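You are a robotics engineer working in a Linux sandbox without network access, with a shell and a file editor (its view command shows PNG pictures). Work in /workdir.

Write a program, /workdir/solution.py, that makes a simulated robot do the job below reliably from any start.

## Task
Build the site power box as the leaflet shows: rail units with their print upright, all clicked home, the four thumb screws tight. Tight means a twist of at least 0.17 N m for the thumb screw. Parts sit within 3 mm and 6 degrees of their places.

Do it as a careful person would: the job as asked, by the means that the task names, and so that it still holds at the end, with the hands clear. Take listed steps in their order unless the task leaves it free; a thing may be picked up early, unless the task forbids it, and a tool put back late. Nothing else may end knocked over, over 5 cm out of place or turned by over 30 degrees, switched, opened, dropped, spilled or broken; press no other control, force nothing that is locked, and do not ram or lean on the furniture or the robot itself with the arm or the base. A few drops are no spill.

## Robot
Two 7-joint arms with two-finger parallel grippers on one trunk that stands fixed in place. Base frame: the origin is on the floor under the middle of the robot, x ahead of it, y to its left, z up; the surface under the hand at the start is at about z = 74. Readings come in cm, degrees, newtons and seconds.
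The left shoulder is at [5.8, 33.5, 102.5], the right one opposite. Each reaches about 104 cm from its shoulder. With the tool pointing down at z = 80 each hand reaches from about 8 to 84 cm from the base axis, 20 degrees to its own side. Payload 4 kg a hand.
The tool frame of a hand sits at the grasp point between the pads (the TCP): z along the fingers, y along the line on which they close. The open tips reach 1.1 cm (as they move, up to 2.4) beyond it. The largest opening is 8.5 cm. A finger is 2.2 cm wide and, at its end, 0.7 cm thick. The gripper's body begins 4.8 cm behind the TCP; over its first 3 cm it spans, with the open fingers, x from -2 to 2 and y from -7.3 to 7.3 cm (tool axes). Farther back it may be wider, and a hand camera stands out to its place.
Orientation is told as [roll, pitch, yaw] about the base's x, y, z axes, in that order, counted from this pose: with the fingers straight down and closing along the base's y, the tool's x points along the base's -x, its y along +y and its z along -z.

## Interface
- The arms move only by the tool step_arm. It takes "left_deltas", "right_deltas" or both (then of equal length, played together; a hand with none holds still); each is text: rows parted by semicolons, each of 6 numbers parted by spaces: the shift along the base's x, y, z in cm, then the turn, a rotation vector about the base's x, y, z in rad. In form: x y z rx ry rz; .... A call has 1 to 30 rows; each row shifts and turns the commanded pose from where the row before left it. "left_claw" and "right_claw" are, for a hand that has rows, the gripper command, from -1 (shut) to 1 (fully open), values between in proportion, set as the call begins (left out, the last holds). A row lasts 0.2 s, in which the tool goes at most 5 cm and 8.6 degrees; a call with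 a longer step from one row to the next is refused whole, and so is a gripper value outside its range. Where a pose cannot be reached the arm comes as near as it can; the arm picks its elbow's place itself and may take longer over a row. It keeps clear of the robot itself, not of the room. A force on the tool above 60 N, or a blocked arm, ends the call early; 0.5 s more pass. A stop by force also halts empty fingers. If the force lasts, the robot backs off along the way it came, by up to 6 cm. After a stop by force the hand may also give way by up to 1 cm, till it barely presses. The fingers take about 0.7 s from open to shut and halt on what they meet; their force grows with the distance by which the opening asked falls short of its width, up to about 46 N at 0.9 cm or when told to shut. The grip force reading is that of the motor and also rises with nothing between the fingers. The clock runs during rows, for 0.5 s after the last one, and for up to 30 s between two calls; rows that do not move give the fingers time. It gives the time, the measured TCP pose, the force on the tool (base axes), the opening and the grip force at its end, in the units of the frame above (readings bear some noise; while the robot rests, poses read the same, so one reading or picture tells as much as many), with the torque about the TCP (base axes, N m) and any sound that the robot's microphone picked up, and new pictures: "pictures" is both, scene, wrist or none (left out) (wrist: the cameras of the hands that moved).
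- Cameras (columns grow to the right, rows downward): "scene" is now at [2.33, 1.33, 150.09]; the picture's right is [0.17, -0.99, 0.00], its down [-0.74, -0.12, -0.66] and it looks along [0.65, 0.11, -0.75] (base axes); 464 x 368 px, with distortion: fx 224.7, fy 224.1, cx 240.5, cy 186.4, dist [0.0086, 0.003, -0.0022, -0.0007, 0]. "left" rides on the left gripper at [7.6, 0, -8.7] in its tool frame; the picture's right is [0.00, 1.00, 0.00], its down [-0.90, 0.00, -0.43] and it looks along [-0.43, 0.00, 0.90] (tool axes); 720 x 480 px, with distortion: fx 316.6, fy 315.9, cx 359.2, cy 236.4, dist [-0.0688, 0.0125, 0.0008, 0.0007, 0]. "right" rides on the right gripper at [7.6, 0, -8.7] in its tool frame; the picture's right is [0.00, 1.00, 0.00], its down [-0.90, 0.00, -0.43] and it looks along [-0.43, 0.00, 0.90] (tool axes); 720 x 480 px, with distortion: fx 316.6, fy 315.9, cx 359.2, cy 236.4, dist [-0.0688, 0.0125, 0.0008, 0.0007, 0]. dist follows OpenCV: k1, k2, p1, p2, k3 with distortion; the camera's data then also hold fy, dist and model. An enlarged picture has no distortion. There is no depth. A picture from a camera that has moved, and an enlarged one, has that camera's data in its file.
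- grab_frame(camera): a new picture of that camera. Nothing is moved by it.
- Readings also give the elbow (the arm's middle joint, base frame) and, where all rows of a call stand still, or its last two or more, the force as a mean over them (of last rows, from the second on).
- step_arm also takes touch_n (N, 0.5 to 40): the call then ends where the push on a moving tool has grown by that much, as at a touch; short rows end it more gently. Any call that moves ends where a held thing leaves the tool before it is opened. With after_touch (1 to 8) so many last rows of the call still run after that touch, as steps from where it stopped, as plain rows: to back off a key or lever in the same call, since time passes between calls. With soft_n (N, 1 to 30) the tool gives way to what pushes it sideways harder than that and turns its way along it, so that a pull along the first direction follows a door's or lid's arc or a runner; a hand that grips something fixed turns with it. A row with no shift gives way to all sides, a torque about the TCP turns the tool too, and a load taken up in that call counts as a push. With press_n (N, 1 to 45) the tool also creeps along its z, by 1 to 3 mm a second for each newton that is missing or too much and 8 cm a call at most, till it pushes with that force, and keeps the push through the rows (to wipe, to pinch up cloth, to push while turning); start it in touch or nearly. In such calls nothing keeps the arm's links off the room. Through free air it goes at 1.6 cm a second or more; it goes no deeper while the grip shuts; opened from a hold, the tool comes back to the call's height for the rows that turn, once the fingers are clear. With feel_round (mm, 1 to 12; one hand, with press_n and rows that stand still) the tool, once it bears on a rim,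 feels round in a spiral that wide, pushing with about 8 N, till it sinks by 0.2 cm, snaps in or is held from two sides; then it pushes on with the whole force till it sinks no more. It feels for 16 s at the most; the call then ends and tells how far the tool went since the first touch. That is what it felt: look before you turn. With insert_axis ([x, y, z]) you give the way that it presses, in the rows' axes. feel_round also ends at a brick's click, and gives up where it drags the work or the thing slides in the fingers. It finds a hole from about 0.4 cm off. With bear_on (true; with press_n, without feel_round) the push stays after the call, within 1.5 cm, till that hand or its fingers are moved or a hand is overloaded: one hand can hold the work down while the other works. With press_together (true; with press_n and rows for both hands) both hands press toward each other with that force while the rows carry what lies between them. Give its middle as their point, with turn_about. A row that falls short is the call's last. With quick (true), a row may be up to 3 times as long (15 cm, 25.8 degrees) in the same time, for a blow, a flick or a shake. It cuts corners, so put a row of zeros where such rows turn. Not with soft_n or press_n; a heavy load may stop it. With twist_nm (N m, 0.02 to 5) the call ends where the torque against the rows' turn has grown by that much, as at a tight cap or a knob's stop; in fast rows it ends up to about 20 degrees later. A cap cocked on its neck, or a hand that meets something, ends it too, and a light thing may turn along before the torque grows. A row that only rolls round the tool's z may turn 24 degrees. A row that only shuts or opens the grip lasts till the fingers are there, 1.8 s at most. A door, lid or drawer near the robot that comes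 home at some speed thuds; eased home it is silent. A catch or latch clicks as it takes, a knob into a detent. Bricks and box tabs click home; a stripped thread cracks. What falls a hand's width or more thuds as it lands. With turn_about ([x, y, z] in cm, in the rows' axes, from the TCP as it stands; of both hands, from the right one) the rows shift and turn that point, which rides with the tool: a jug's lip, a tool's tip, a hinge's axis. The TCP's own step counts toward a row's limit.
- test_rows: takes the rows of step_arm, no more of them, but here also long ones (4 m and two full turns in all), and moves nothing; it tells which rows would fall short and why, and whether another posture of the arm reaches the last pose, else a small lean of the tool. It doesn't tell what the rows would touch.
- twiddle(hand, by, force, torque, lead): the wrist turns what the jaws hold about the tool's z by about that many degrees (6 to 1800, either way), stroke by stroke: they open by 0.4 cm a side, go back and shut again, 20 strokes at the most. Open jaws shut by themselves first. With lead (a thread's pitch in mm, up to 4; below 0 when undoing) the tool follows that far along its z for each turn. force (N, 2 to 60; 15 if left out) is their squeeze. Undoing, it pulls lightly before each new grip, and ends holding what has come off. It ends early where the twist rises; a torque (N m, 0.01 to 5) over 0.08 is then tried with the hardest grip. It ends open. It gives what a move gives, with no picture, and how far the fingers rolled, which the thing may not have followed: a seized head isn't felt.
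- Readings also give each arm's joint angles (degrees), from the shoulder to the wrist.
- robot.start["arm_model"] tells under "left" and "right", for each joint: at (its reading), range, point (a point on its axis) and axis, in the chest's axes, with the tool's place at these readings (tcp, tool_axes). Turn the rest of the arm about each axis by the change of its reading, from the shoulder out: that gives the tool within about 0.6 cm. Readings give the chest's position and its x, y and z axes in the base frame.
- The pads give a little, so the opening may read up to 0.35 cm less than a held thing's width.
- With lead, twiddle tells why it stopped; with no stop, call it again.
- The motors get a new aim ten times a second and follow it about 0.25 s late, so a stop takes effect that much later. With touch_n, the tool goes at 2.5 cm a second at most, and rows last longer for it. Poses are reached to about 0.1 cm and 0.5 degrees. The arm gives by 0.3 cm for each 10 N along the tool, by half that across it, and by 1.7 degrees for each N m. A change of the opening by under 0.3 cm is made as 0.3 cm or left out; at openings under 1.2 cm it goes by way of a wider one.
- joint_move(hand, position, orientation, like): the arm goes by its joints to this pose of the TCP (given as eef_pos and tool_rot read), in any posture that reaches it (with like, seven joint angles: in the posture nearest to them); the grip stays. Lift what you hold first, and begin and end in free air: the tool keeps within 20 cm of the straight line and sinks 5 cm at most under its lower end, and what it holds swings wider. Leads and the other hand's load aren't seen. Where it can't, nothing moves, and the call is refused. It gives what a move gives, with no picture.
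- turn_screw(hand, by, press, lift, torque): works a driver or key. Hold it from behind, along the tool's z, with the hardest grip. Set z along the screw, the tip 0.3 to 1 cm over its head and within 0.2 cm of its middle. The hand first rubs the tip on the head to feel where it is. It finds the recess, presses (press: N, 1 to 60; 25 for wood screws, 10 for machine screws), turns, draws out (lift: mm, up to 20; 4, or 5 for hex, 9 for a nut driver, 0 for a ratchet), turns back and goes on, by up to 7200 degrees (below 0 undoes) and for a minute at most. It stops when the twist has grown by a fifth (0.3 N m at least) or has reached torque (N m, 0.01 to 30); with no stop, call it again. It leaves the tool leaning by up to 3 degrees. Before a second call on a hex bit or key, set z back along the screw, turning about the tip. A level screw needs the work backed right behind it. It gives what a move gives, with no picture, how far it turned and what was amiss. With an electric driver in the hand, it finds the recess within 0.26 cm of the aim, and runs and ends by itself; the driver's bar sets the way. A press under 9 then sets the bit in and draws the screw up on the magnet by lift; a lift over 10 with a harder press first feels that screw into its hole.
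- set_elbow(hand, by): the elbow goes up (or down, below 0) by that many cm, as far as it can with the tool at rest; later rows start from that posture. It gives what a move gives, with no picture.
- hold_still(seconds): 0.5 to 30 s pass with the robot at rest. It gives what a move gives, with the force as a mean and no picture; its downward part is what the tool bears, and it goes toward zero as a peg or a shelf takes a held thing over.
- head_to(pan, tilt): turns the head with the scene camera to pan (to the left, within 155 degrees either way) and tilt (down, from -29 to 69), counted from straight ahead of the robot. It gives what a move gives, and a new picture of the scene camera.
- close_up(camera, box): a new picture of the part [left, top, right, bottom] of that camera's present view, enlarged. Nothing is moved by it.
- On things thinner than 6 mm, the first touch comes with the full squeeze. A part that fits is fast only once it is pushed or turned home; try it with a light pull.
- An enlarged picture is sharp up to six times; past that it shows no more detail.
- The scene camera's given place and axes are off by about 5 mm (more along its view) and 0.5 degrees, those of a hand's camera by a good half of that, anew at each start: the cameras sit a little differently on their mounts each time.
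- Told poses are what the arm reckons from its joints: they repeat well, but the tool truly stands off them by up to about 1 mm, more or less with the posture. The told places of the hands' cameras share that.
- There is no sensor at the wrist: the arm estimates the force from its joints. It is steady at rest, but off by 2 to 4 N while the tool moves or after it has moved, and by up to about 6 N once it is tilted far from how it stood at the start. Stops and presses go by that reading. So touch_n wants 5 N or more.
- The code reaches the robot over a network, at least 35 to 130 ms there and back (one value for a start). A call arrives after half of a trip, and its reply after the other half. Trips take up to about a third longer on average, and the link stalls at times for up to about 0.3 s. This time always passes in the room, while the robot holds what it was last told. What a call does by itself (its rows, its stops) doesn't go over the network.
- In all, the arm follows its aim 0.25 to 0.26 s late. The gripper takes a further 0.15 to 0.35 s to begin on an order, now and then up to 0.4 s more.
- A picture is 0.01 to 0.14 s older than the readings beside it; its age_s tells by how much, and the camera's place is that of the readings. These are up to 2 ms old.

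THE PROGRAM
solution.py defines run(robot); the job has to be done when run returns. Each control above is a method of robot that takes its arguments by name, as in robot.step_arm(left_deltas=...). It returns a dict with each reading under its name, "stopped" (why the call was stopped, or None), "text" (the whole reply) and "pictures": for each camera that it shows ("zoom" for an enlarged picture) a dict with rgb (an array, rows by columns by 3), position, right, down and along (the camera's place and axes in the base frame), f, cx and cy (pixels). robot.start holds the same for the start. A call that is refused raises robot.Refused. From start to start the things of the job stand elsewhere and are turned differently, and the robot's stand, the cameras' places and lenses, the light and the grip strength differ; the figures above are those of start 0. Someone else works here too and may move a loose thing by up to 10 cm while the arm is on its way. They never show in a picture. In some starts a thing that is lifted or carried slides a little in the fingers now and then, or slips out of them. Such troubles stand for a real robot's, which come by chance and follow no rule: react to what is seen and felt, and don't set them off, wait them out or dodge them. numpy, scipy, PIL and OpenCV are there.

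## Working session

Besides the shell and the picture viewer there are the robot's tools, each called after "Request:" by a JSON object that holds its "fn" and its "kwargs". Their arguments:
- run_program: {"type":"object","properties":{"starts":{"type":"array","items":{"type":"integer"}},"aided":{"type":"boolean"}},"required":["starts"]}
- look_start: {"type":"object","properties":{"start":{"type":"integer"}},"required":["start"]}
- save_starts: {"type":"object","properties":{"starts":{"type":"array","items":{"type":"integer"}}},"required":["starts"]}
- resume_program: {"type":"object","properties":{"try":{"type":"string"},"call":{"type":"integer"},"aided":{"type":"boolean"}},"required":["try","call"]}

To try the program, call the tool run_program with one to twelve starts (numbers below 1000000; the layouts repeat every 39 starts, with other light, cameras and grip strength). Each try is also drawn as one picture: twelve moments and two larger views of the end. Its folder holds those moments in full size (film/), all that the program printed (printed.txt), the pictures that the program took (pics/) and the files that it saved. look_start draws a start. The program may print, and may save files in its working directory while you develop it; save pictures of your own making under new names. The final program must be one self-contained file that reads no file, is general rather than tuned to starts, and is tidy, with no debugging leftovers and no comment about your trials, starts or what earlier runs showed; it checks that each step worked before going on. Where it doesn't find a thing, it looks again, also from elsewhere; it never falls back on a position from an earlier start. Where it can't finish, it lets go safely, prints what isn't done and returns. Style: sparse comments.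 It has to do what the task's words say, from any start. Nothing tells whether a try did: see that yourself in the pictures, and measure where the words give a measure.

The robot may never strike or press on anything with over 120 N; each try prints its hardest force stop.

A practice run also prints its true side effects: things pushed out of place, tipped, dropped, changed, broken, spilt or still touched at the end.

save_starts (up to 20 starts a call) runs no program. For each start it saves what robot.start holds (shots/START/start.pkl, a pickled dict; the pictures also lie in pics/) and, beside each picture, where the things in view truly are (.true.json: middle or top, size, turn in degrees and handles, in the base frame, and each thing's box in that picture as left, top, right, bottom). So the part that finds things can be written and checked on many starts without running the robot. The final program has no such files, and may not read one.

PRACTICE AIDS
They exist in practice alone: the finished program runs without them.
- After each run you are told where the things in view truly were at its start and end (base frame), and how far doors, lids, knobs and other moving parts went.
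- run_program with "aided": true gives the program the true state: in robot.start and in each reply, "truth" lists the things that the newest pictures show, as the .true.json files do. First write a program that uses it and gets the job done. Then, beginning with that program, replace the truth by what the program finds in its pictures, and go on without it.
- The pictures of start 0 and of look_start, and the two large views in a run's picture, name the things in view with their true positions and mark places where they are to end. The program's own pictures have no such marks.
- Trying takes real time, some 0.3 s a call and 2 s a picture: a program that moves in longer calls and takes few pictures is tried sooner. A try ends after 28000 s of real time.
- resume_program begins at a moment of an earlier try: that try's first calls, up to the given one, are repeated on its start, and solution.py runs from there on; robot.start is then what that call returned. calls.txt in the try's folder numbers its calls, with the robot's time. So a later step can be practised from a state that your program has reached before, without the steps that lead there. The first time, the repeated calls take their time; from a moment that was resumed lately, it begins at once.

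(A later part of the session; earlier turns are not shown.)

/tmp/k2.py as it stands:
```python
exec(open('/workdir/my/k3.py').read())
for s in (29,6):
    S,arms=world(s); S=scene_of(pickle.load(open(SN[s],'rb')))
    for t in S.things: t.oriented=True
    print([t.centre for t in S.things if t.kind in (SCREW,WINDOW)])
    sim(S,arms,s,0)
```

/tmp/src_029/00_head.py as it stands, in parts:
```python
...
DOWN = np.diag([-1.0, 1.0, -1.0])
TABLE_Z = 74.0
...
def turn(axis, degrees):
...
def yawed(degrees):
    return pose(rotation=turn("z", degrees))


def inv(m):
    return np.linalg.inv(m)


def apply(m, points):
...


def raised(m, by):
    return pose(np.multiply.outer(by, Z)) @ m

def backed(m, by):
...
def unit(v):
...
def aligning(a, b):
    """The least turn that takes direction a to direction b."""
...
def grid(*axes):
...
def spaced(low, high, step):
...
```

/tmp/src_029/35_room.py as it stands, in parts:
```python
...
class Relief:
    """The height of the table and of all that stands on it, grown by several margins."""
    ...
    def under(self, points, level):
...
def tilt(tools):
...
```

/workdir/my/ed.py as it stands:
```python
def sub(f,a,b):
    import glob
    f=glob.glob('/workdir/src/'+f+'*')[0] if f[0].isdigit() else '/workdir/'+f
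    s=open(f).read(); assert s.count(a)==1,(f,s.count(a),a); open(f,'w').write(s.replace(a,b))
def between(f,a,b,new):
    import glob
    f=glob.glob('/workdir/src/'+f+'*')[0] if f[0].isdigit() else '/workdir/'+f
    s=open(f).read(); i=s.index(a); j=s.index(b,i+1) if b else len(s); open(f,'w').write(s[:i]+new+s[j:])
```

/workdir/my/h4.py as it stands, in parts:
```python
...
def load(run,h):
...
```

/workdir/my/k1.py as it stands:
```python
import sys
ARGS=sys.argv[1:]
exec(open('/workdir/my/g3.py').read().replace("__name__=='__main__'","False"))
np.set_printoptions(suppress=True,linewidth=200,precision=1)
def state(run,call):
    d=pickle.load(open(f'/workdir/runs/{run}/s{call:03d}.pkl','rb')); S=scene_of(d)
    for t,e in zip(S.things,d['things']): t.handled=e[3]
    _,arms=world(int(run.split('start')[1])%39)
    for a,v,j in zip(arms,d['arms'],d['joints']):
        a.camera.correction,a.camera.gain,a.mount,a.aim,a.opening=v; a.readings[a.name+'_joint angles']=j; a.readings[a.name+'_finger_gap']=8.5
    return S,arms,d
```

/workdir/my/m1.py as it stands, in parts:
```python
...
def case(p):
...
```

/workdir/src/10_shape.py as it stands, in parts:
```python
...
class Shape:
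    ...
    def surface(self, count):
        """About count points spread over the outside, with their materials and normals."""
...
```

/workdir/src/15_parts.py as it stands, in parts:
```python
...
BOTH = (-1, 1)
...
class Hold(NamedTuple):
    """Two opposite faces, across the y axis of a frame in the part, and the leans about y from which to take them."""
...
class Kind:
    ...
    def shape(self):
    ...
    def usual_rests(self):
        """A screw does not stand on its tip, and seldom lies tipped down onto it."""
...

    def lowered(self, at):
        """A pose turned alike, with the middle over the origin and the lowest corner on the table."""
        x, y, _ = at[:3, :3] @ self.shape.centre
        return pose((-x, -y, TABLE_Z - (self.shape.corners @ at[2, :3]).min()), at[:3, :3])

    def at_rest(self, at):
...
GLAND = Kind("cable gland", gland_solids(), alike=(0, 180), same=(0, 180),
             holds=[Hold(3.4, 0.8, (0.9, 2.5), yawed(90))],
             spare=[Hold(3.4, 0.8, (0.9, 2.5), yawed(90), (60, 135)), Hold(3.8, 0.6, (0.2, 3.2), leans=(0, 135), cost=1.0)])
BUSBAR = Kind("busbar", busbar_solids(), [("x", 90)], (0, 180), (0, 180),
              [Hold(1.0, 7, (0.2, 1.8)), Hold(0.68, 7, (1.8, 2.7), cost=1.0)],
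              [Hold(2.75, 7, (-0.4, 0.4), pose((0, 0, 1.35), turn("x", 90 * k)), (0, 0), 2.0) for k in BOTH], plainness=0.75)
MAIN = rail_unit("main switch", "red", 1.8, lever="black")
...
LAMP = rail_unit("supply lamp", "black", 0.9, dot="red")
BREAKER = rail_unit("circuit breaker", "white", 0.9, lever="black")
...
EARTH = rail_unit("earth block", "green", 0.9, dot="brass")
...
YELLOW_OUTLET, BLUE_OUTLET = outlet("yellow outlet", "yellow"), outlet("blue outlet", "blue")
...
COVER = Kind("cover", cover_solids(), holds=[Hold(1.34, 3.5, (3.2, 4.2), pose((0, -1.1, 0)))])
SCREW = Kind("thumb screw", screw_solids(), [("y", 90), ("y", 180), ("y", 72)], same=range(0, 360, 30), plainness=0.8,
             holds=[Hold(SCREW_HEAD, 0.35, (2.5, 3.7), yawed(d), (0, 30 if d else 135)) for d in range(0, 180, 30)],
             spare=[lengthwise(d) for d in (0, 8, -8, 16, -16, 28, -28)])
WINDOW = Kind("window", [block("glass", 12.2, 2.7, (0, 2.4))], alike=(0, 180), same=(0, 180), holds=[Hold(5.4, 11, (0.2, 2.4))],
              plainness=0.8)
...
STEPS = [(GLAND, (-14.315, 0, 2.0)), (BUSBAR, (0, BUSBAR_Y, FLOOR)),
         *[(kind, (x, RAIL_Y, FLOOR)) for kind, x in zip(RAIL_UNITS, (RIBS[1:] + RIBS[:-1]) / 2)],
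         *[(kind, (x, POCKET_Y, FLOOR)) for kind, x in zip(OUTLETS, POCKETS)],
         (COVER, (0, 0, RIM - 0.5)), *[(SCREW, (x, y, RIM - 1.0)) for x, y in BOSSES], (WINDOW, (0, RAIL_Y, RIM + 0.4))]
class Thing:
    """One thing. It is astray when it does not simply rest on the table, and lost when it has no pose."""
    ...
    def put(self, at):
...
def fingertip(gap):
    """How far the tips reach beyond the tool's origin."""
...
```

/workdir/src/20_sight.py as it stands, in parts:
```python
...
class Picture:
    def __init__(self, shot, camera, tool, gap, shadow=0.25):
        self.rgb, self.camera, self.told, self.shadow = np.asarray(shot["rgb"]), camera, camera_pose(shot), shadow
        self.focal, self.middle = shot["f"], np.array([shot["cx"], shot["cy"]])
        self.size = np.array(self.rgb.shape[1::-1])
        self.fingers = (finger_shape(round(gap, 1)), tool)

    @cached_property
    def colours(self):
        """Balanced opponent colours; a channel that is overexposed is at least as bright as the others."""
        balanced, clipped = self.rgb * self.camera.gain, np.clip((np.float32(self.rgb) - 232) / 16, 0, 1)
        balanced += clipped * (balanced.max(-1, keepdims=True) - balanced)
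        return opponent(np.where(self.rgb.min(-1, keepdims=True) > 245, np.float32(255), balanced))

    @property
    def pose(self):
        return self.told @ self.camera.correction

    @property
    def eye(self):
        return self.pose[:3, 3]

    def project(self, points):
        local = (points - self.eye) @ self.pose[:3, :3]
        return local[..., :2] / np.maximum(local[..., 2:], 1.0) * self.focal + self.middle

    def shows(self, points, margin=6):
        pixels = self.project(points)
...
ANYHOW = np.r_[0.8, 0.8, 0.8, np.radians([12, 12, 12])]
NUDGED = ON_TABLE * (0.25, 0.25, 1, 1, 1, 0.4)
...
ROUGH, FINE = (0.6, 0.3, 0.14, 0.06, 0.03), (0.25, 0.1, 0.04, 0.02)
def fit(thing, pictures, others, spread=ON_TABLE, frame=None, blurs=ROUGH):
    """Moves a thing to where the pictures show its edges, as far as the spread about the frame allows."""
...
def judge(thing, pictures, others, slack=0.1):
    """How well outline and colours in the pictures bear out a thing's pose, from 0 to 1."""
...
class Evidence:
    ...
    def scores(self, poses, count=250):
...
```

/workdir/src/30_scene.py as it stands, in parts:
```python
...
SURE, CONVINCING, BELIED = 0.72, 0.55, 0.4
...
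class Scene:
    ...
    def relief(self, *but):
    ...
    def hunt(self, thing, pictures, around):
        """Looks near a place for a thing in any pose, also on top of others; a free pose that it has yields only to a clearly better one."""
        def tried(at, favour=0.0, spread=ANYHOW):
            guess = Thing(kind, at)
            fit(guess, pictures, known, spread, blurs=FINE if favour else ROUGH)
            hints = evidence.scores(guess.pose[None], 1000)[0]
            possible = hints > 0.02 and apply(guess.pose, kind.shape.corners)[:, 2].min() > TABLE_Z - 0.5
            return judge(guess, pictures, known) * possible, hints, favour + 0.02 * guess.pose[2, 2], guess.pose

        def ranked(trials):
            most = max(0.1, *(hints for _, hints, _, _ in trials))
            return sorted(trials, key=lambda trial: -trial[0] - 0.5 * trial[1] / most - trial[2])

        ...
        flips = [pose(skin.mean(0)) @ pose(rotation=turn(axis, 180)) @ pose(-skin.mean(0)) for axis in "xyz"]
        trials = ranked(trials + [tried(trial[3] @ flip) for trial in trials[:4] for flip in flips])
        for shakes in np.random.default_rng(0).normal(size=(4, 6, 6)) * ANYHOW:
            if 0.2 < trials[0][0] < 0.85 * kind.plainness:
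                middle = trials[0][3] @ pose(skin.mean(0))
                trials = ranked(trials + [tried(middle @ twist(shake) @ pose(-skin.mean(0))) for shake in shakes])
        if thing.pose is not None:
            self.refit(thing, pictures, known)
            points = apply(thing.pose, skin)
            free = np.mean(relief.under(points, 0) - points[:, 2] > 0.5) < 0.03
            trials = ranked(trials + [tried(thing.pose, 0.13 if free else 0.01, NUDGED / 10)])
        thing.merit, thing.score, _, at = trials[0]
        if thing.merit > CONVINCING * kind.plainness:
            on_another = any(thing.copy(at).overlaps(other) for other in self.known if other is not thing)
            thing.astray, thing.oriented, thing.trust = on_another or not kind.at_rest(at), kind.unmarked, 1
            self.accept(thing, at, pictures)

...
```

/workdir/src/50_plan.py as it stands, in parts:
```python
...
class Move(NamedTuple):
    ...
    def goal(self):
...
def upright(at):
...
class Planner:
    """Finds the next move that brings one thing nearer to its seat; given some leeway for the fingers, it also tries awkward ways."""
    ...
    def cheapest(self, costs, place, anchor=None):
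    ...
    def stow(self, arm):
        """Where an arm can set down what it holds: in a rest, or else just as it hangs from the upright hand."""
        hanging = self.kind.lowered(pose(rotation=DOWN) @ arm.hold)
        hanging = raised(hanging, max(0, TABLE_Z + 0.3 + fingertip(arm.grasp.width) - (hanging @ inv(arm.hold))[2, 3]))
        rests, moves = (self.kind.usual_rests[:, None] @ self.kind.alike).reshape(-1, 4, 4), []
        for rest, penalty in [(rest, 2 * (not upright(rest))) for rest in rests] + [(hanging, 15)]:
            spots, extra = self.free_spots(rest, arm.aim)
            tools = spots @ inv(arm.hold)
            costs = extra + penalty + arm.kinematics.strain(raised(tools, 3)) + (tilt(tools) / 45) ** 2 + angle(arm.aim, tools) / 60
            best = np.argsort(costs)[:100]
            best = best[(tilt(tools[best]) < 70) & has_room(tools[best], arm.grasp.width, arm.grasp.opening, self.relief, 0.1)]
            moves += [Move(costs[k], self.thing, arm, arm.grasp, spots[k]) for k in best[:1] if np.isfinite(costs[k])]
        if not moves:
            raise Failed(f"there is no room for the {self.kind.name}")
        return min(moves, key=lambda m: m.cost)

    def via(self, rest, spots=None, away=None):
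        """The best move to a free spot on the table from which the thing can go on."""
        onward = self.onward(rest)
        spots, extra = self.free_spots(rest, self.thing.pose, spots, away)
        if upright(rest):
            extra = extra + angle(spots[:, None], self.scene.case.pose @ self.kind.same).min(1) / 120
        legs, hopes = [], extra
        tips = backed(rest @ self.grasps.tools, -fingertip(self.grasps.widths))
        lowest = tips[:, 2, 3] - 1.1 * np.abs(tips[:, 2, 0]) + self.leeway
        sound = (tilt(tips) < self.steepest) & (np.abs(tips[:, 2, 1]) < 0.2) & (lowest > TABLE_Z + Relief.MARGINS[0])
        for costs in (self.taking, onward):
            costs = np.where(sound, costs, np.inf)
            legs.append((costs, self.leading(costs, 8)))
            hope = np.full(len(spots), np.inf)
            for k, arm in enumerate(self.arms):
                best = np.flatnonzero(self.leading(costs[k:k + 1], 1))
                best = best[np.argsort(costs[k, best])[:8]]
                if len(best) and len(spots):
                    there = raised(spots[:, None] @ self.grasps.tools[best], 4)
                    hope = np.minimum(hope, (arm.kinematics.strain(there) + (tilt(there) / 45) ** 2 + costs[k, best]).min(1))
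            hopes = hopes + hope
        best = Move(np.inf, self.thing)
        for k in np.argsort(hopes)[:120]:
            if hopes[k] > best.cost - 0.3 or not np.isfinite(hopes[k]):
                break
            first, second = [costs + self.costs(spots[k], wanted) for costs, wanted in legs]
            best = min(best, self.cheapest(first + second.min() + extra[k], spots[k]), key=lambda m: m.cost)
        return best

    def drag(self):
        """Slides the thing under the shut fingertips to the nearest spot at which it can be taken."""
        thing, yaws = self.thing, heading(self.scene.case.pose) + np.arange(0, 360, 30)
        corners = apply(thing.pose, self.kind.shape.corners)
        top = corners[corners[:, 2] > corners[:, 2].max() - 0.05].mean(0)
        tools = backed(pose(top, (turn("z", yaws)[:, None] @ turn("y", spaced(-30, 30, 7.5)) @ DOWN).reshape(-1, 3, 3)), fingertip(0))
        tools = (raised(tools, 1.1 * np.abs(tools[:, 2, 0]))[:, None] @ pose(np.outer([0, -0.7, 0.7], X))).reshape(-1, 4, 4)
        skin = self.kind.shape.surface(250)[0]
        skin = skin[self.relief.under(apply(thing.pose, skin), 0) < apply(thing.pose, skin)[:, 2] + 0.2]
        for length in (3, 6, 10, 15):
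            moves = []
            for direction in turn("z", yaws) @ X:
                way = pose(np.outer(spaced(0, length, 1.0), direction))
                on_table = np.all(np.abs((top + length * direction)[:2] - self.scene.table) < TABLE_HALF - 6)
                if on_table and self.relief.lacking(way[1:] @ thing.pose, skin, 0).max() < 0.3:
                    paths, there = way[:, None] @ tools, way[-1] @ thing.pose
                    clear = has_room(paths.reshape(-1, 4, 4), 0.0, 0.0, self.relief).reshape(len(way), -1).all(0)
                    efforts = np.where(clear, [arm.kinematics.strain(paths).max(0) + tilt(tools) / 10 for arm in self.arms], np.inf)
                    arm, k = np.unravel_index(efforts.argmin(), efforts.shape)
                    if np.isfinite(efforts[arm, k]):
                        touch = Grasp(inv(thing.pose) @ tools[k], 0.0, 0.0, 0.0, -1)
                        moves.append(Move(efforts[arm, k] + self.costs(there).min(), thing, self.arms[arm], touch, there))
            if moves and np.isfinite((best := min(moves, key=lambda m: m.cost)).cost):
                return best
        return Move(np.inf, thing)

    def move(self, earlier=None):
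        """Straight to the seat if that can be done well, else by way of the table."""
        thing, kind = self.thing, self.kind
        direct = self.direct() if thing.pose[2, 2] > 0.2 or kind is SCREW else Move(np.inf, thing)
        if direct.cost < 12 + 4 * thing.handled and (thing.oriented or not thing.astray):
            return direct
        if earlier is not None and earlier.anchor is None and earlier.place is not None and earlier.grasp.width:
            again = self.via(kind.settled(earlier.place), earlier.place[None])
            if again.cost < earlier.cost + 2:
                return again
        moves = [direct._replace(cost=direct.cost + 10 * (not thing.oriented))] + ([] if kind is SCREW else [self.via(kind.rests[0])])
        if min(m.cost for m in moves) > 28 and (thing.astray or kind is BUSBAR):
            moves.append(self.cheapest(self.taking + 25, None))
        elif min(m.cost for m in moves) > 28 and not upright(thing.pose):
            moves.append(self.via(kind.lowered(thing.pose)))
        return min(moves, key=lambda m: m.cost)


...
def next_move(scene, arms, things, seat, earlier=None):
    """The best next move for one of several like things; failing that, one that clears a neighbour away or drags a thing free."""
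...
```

```bash
cd /workdir && python my/h4.py 030_start235@62 030_start241@632; python my/v1.py 030_start235@62 030_start241@632
```

```text
030_start235@62 ([56.6, 18.4, 76.5], 120)
[(np.float32(0.28593603), array([56.79, 17.72, 76.42])), (np.float32(0.1926651), array([55.59, 20.72, 81.23])), (np.float32(0.16745824), array([68.79, 29.72, 77.21]))]
  -0.04 [56.06 18.35 76.68] [-0.47  0.25 -0.85] -> [56.71 18.38 76.46] [-0.79  0.32 -0.52] 0.80 -0.23
  -0.05 [56.28 18.45 76.5 ] [-0.11  0.19 -0.98] -> [56.87 18.23 75.91] [-0.1   0.29 -0.95] 0.58 -0.17
  -0.06 [56.5  18.26 76.5 ] [-0.7   0.45 -0.56] -> [56.71 18.39 76.46] [-0.79  0.32 -0.52] 0.80 -0.23
  -0.06 [56.09 18.54 76.63] [-0.09  0.03 -1.  ] -> [56.6  18.19 76.08] [-0.02  0.07 -1.  ] 0.54 -0.16
  -0.06 [57.01 18.46 76.44] [-0.11 -0.52  0.85] -> [56.79 18.17 76.18] [-0.18 -0.34  0.92] 0.57 -0.15
  -0.06 [57.07 18.   76.34] [ 0.12 -0.34  0.93] -> [56.9  17.93 75.84] [ 0.32 -0.57  0.75] 0.53 -0.17
  -0.06 [57.02 18.45 76.44] [ 0.01 -0.19  0.98] -> [56.88 18.5  76.61] [ 0.15 -0.32  0.94] 0.49 -0.13
  -0.07 [56.71 18.31 76.37] [-0.12  0.05  0.99] -> [56.73 18.18 76.35] [-0.17  0.1   0.98] 0.46 -0.15
  -0.07 [56.87 18.19 76.19] [-0.1  -0.3   0.95] -> [56.86 18.32 76.24] [-0.07 -0.36  0.93] 0.56 -0.18
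  -0.07 [56.43 18.26 76.31] [-0.18  0.25 -0.95] -> [56.63 18.11 76.05] [-0.16  0.23 -0.96] 0.52 -0.20
  -0.07 [56.51 18.17 76.5 ] [-0.13  0.13  0.98] -> [56.67 18.13 76.31] [-0.17  0.02  0.99] 0.49 -0.17
  -0.09 [56.13 18.51 76.67] [-0.18  0.98 -0.08] -> [56.7  18.13 76.29] [-0.28  0.95  0.12] 0.62 -0.16
030_start241@632 ([61.2, -6.7, 78.0], 0)
[(np.float32(0.4741906), array([53.54, -3.95, 77.63])), (np.float32(0.37815556), array([48.14, -5.75, 81.53])), (np.float32(0.2669064), array([78.74, -5.75, 82.76]))]
  0.23 [51.42 -4.09 78.17] [ 0.06 -0.51 -0.86] -> [51.5  -4.13 78.16] [ 0.   -0.57 -0.82] 0.94 0.19
  0.21 [51.49 -4.2  78.51] [ 0.03 -0.63 -0.78] -> [51.5  -4.13 78.16] [ 0.   -0.57 -0.82] 0.94 0.19
  0.18 [50.94 -3.87 79.19] [ 0.08  0.8  -0.59] -> [51.28 -4.02 78.76] [ 0.11  0.71 -0.7 ] 0.49 0.09
  0.18 [51.09 -4.76 80.81] [-0.55  0.83 -0.14] -> [51.35 -4.77 80.2 ] [-0.47  0.8  -0.37] 0.33 0.04
  0.15 [51.51 -3.27 79.47] [-0.98  0.1   0.19] -> [51.66 -3.32 79.2 ] [-0.9  -0.02  0.44] 0.28 -0.03
  0.15 [52.43 -3.99 78.65] [ 0.24 -0.17 -0.96] -> [51.5  -4.13 78.16] [ 0.   -0.57 -0.82] 0.94 0.19
  0.14 [52.47 -4.08 78.26] [-0.06 -0.1  -0.99] -> [52.11 -4.2  78.12] [ 0.05 -0.07 -1.  ] 0.39 -0.01
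  0.12 [51.58 -3.19 78.98] [-1.    0.06  0.  ] -> [51.6  -3.15 78.6 ] [-1.    0.1  -0.02] 0.32 -0.09
  0.12 [51.83 -3.26 78.46] [ 0.42 -0.31 -0.86] -> [51.71 -3.45 78.2 ] [ 0.24 -0.5  -0.83] 0.44 0.11
  0.11 [51.25 -3.79 80.39] [-0.2   0.92 -0.33] -> [51.24 -4.42 79.57] [-0.16  0.92 -0.37] 0.38 0.02
  0.11 [51.02 -4.26 79.84] [ 0.11 -0.93 -0.35] -> [51.02 -4.19 79.15] [ 0.   -0.9  -0.44] 0.44 0.04
  0.10 [51.38 -4.41 79.58] [-0.04  0.97 -0.22] -> [51.13 -4.14 79.2 ] [ 0.    0.96 -0.27] 0.41 0.01
030_start235 62 [56.6 18.4 76.5] [53.19164271 27.31629427 78.22500153]
030_start241 632 [61.2 -6.7 78. ] [61.33780073 -8.75053907 92.80014088]
```

View /workdir/my/m.png

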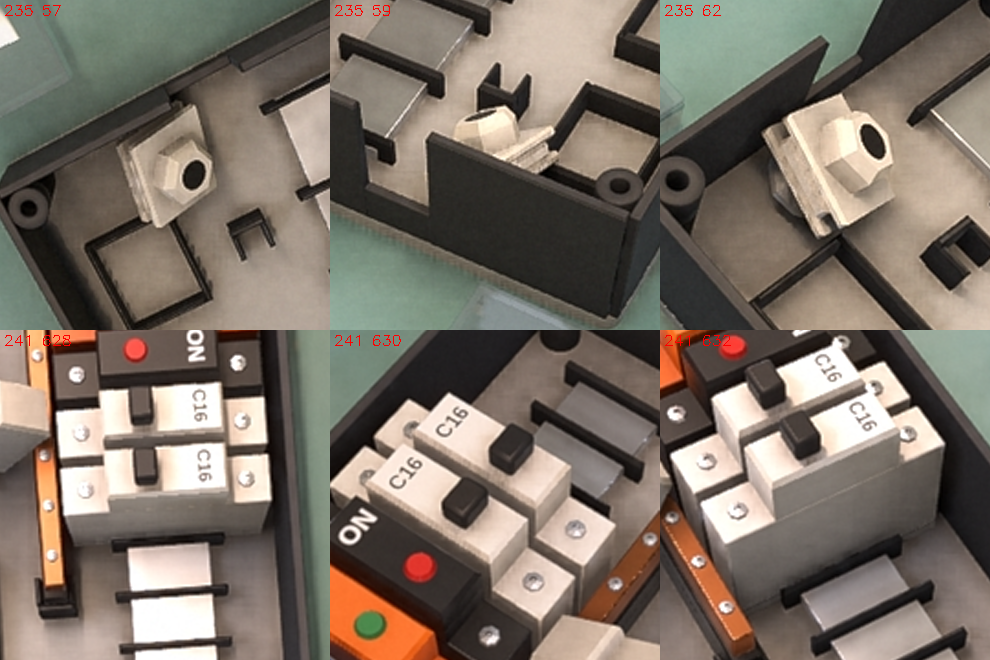

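```bash
cd /workdir && cat > /tmp/e.py <<'E'
from ed import *
between('30','''        def tried(at, favour''','''        def ranked(''','''        def tried(at, favour=0.0, spread=ANYHOW):
            guess = Thing(kind, at)
            fit(guess, pictures, known, spread, blurs=FINE if favour else ROUGH)
            merit, hints, points = judge(guess, pictures, known), evidence.scores(guess.pose[None], 1000)[0], apply(guess.pose, skin)
            free = np.mean(relief.under(points, 0) - points[:, 2] > 0.5) < 0.03
            possible = (hints > 0.02 or free and merit > SURE) and points[:, 2].min() > TABLE_Z - 0.5
            return merit * possible, max(hints, 0), favour * free + 0.02 * guess.pose[2, 2], guess.pose

''')
sub('30','''            points = apply(thing.pose, skin)
            free = np.mean(relief.under(points, 0) - points[:, 2] > 0.5) < 0.03
            trials = ranked(trials + [tried(thing.pose, 0.13 if free else 0.01, NUDGED / 10)])
''','''            trials = ranked(trials + [tried(thing.pose, 0.12, NUDGED / 10)])
''')
sub('15','''    def lowered(self, at):''','''    @cached_property
    def stances(self):
        """Every pose in which it can stand on the table without toppling."""
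        found = []
        for normal in np.unique(ConvexHull(self.shape.corners).equations[:, :3].round(4), axis=0):
            at = self.lowered(pose(rotation=aligning(unit(normal), -Z)))
            corners = np.float32(apply(at, self.shape.corners))
            if cv2.pointPolygonTest(cv2.convexHull(corners[corners[:, 2] < TABLE_Z + 0.01, :2]), (0, 0), True) > 0.45:
                found.append(at)
        return found

    def lowered(self, at):''')
sub('15','''Hold(3.8, 0.6, (0.2, 3.2), leans=(0, 135), cost=1.0)])''','''Hold(3.8, 0.6, (0.2, 3.2), leans=(0, 135), cost=1.0),
                    *[Hold(2.25, 0.6, (0.7, 1.5), pose((0, 0, 1.7), turn("y", 90 * k)) @ yawed(d), (0, 30), 2.0) for k in BOTH for d in (0, 60, 120)]])''')
sub('50','''        """Where an arm can set down what it holds: in a rest, or else just as it hangs from the upright hand."""''',
'''        """Where an arm can set down what it holds: in a rest, else in the most upright stance, else as it hangs from the hand."""''')
sub('50','''        rests, moves = (self.kind.usual_rests[:, None] @ self.kind.alike).reshape(-1, 4, 4), []
        for rest, penalty in [(rest, 2 * (not upright(rest))) for rest in rests] + [(hanging, 15)]:
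''','''        ways, moves = [(rest, 2 * (not upright(rest))) for rest in self.kind.all_rests], []
        ways += [(stance, 15 - 8 * stance[2, 2]) for stance in self.kind.stances if self.kind is not SCREW] + [(hanging, 25)]
        for rest, penalty in ways:
''')
sub('15','''    @cached_property
    def stances(self):''','''    @property
    def all_rests(self):
        return (self.usual_rests[:, None] @ self.alike).reshape(-1, 4, 4)

    @cached_property
    def stances(self):''')
sub('50','''        tips = backed(rest @ self.grasps.tools, -fingertip(self.grasps.widths))
        lowest = tips[:, 2, 3] - 1.1 * np.abs(tips[:, 2, 0]) + self.leeway
        sound = (tilt(tips) < self.steepest) & (np.abs(tips[:, 2, 1]) < 0.2) & (lowest > TABLE_Z + Relief.MARGINS[0])
        for costs in (self.taking, onward):
            costs = np.where(sound, costs, np.inf)
''','''        for costs in (self.taking, onward):
            costs = np.where(self.sound(rest), costs, np.inf)
''')
sub('50','''    def via(self, rest''','''    def sound(self, rest):
        """The grasps that keep the fingers level and off the table when the thing is in a rest."""
        tips = backed(rest @ self.grasps.tools, -fingertip(self.grasps.widths))
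        lowest = tips[:, 2, 3] - 1.1 * np.abs(tips[:, 2, 0]) + self.leeway
        return (tilt(tips) < self.steepest) & (np.abs(tips[:, 2, 1]) < 0.2) & (lowest > TABLE_Z + Relief.MARGINS[0])

    def via(self, rest''')
sub('50','''            moves.append(self.cheapest(self.taking + 25, None))
''','''            restless = ~np.any([self.sound(rest) for rest in kind.all_rests], 0)
            moves.append(self.cheapest(self.taking + 25 + 4 * restless, None))
''')
between('50','''        tools = backed(pose(top, (turn("z", yaws)''','''        skin = self.kind.shape.surface(250)[0]
        skin = skin[''','''        yaw, lean, shift = grid(yaws, spaced(-67.5, 67.5, 7.5), [0, -0.7, 0.7]).T
        tips = top + turn("z", yaw) @ X * shift[:, None] + np.outer(1.1 * np.abs(np.sin(np.radians(lean))), Z)
        tools = backed(pose(tips, turn("z", yaw) @ turn("y", lean) @ DOWN), fingertip(0))
''')
E
PYTHONPATH=/workdir/my python /tmp/e.py; cat > /tmp/d.py <<'E'
exec(open('/workdir/my/k2.py').read())
import glob
for k in (GLAND,BUSBAR,MAIN,LAMP,BREAKER,BLUE_OUTLET,COVER,WINDOW): print(k.name,[s[2,:3].round(2).tolist() for s in k.stances])
def fm(m): return '%s cost %.1f %s w%.1f tilt %.0f -> %s'%(m.thing.kind.name,m.cost,m.arm.name,m.grasp.width,tilt(m.tool),None if m.place is None else (m.goal[:3,3].round(),m.goal[2,:3].round(1),'seat'*(m.anchor is not None)))
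for run,call,kind in (('030_start235',116,GLAND),('030_start244',529,EARTH),('030_start241',719,BREAKER)):
    fs=glob.glob(f'/workdir/runs/{run}/s*.pkl'); call=min((int(os.path.basename(f)[1:-4]) for f in fs),key=lambda c:abs(c-call))
    S,arms,d=state(run,call); ts=[t for t in S.known if t.kind is kind]
    if not ts:
        H=pickle.load(open(f'/workdir/runs/{run}/h718.pkl','rb')); t=[t for t in S.lost if t.kind is kind][0]; t.pose,t.astray=H['pose'],True; ts=[t]
    t=ts[0]; seat=pose(STEPS[len(S.case.seated)][1])
    for i in range(5):
        t0=time.time(); m=next_move(S,arms,[t],seat); print(run,fm(m),'%.0fs'%(time.time()-t0))
        if m.anchor is not None: break
        if m.place is None:
            a=m.arm; a.held,a.hold,a.grasp,a.aim=t,inv(m.grasp.tool),m.grasp,raised(m.tool,8); S.things.remove(t)
            m=Planner(S,arms,t,None).stow(a); print('   stow',m.cost,m.goal[:3,3].round(),m.goal[2,:3].round(1),tilt(m.goal@m.grasp.tool)); S.things.append(t); a.held=None
        t.astray=not t.kind.at_rest(m.goal); t.put(m.goal); t.handled+=1; t.oriented=True
E
python /tmp/d.py
```

```text
cable gland [[1.0, 0.0, 0.0], [0.68, 0.73, 0.0], [0.68, -0.73, 0.0], [-0.0, 1.0, 0.0], [-0.0, 0.0, 1.0], [-0.0, 0.0, -1.0], [-0.0, -1.0, 0.0], [-0.68, 0.73, 0.0], [-0.68, -0.73, 0.0], [-1.0, 0.0, 0.0]]
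busbar [[0.0, 0.0, 1.0]]
main switch [[1.0, 0.0, 0.0], [0.0, 1.0, 0.0], [0.0, 0.0, 1.0], [-0.0, -0.3, -0.95], [0.0, -1.0, 0.0], [-1.0, 0.0, 0.0]]
supply lamp [[1.0, 0.0, 0.0], [0.0, 1.0, 0.0], [0.0, 0.0, 1.0], [-0.0, -1.0, 0.0], [-1.0, 0.0, 0.0]]
circuit breaker [[1.0, 0.0, 0.0], [0.0, 1.0, 0.0], [-0.0, 0.0, 1.0], [0.0, -0.3, -0.95], [0.0, -1.0, 0.0], [-1.0, 0.0, 0.0]]
blue outlet [[0.98, 0.0, 0.18], [0.0, 0.97, 0.25], [0.0, 0.0, 1.0], [-0.0, 0.0, -1.0], [-0.0, -0.97, 0.25], [-0.98, 0.0, 0.18]]
cover [[-0.0, 0.0, 1.0], [0.0, -0.33, -0.94]]
window [[1.0, 0.0, 0.0], [-0.0, 1.0, 0.0], [0.0, 0.0, 1.0], [-0.0, 0.0, -1.0], [-0.0, -1.0, 0.0], [-1.0, 0.0, 0.0]]
030_start235 cable gland cost 13.6 left w2.2 tilt 16 -> (array([62., 27., 74.]), array([0., 0., 1.]), '') 11s
030_start235 cable gland cost 2.6 left w3.4 tilt 0 -> (array([59., 21., 76.]), array([0., 0., 1.]), 'seat') 1s
030_start244 earth block cost 5.3 right w0.0 tilt 45 -> (array([ 91., -20.,  75.]), array([-1.,  0.,  0.]), '') 27s
030_start244 earth block cost 11.7 right w4.4 tilt 30 -> (array([ 76., -21.,  75.]), array([-1.,  0.,  0.]), '') 1s
030_start244 earth block cost 7.9 right w4.5 tilt 45 -> (array([ 71., -16.,  74.]), array([0., 0., 1.]), '') 0s
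030_start244 earth block cost 3.3 right w4.5 tilt 0 -> (array([56., 12., 75.]), array([0., 0., 1.]), 'seat') 0s
030_start241 circuit breaker cost 31.0 left w1.8 tilt 3 -> None 18s
   stow 19.567418631360688 [71.  7. 78.] [0. 1. 0.] 52.500000000090004
030_start241 circuit breaker cost 8.4 right w1.8 tilt 45 -> (array([ 53., -24.,  74.]), array([0., 0., 1.]), '') 1s
030_start241 circuit breaker cost 2.6 right w4.5 tilt 0 -> (array([61., -9., 75.]), array([0., 0., 1.]), 'seat') 6s
```

```bash
cd /workdir; ps aux | grep python | grep -v grep | head; cat /tmp/p8.txt | tail -40; wc -l src/*.py
```

```text
[68.5 -4.5] [69.5 -5.5] leaf [8.6 9. ] -93.9 0.81 245 12 t 8 48 LOST [] | 0.83[73 -1], 0.79[49 -5], 0.77[ 39 -20], 0.76[40  6] odd []
[63.5  0.5] [64.1 -0.1] leaf [ 9.7 10.5] -93.9 0.8 244 12 t 9 42 LOST [] | 0.86[ 31 -12], 0.80[63 23], 0.79[44 -1], 0.77[42 11] odd []
[64.5 15.5] [64.1 14.9] leaf [11.8 -1. ] -91.2 0.78 242 11 t 8 31 LOST [] | 0.85[59 36], 0.83[32  4], 0.80[55 -4], 0.65[36 29] odd []
[64.5 -4.5] [63.9 -4.7] leaf [11.5 -2.3] -88.2 0.85 241 12 t 7 40 LOST [] | earth l 0.61, 0.88[56 17], 0.79[ 39 -18], 0.79[40  4], 0.74[39  9] odd []
[73.5 10.5] [73.9 10.1] leaf [13.1  1. ] -89.5 0.77 239 11 t 6 35 LOST [] | 0.89[65 30], 0.86[43  1], 0.84[79  5], 0.79[ 48 -19] odd []
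[69.5 10.5] [68.9 10.5] leaf [12.2 -1.9] -90.7 0.8 237 11 t 6 35 LOST [] | 0.86[ 68 -14], 0.86[76 -8], 0.79[39 38], 0.72[40 23] odd []
[65.5 -4.5] [64.1 -4.7] leaf [11.7  3.2] -92.2 0.79 236 12 t 7 33 LOST [] | busbar 0.67, 0.81[ 69 -23], 0.76[36 15], 0.76[44 16], 0.67[40  7] odd []
[69.5  5.5] [69.5  4.7] leaf [13.2  3. ] -89.3 0.83 235 11 t 5 35 LOST [] | cable g 0.57, 0.87[71 29], 0.85[72  7], 0.78[37  1], 0.75[ 40 -22] odd []
[69.5 10.5] [69.1 10.1] leaf [12.3 -1.1] -90.8 0.84 228 11 t 9 36 LOST [] | earth l 0.65, circuit 0.65, 0.86[77  8], 0.79[74  2], 0.76[ 35 -17], 0.75[43 -7] odd []
[59.5  6.5] [59.1  5.1] leaf [12.8  1.2] -90.8 0.81 224 12 t 9 41 LOST [] | earth l 0.66, 0.81[28 -7], 0.81[63  6], 0.79[66 -3], 0.74[ 30 -14] odd []
[74.5 10.5] [73.9 10.1] leaf [13.   3.8] -93.3 0.79 215 11 t 7 51 LOST [] | busbar 0.65, 0.83[48 -3], 0.83[47  7], 0.81[51 20], 0.79[ 56 -12] odd []
[75.5  1.5] [74.1  0.3] leaf [13.7  0.6] -89.6 0.82 212 10 t 8 40 LOST [] | 0.89[77 20], 0.84[ 78 -10], 0.81[ 56 -36], 0.76[53 12] odd []
[74.5  0.5] [74.3  0.1] leaf [12.3 -2.8] -88.9 0.79 201 10 t 7 37 LOST [] | 0.88[82 -3], 0.86[ 68 -22], 0.81[77  7], 0.80[47 15] odd []
[74.5 14.5] [74.3 14.9] leaf [12.5 -1.2] -92.3 0.75 199 11 t 6 46 LOST [] | 0.83[55 18], 0.81[61 34], 0.78[52 34], 0.77[41 11] odd []
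[78.5 -2.5] [78.9 -4.5] leaf [12.9 -1.3] -89.0 0.8 194 10 t 8 38 LOST [] | 0.90[86  0], 0.86[ 87 -14], 0.84[48 20], 0.82[52 -3] odd []
   111 src/00_head.py
    61 src/05_col.py
   121 src/10_shape.py
   266 src/15_parts.py
   437 src/20_sight.py
   216 src/30_scene.py
   114 src/35_room.py
   268 src/40_arm.py
   291 src/50_plan.py
   449 src/60_job.py
  2334 total
```

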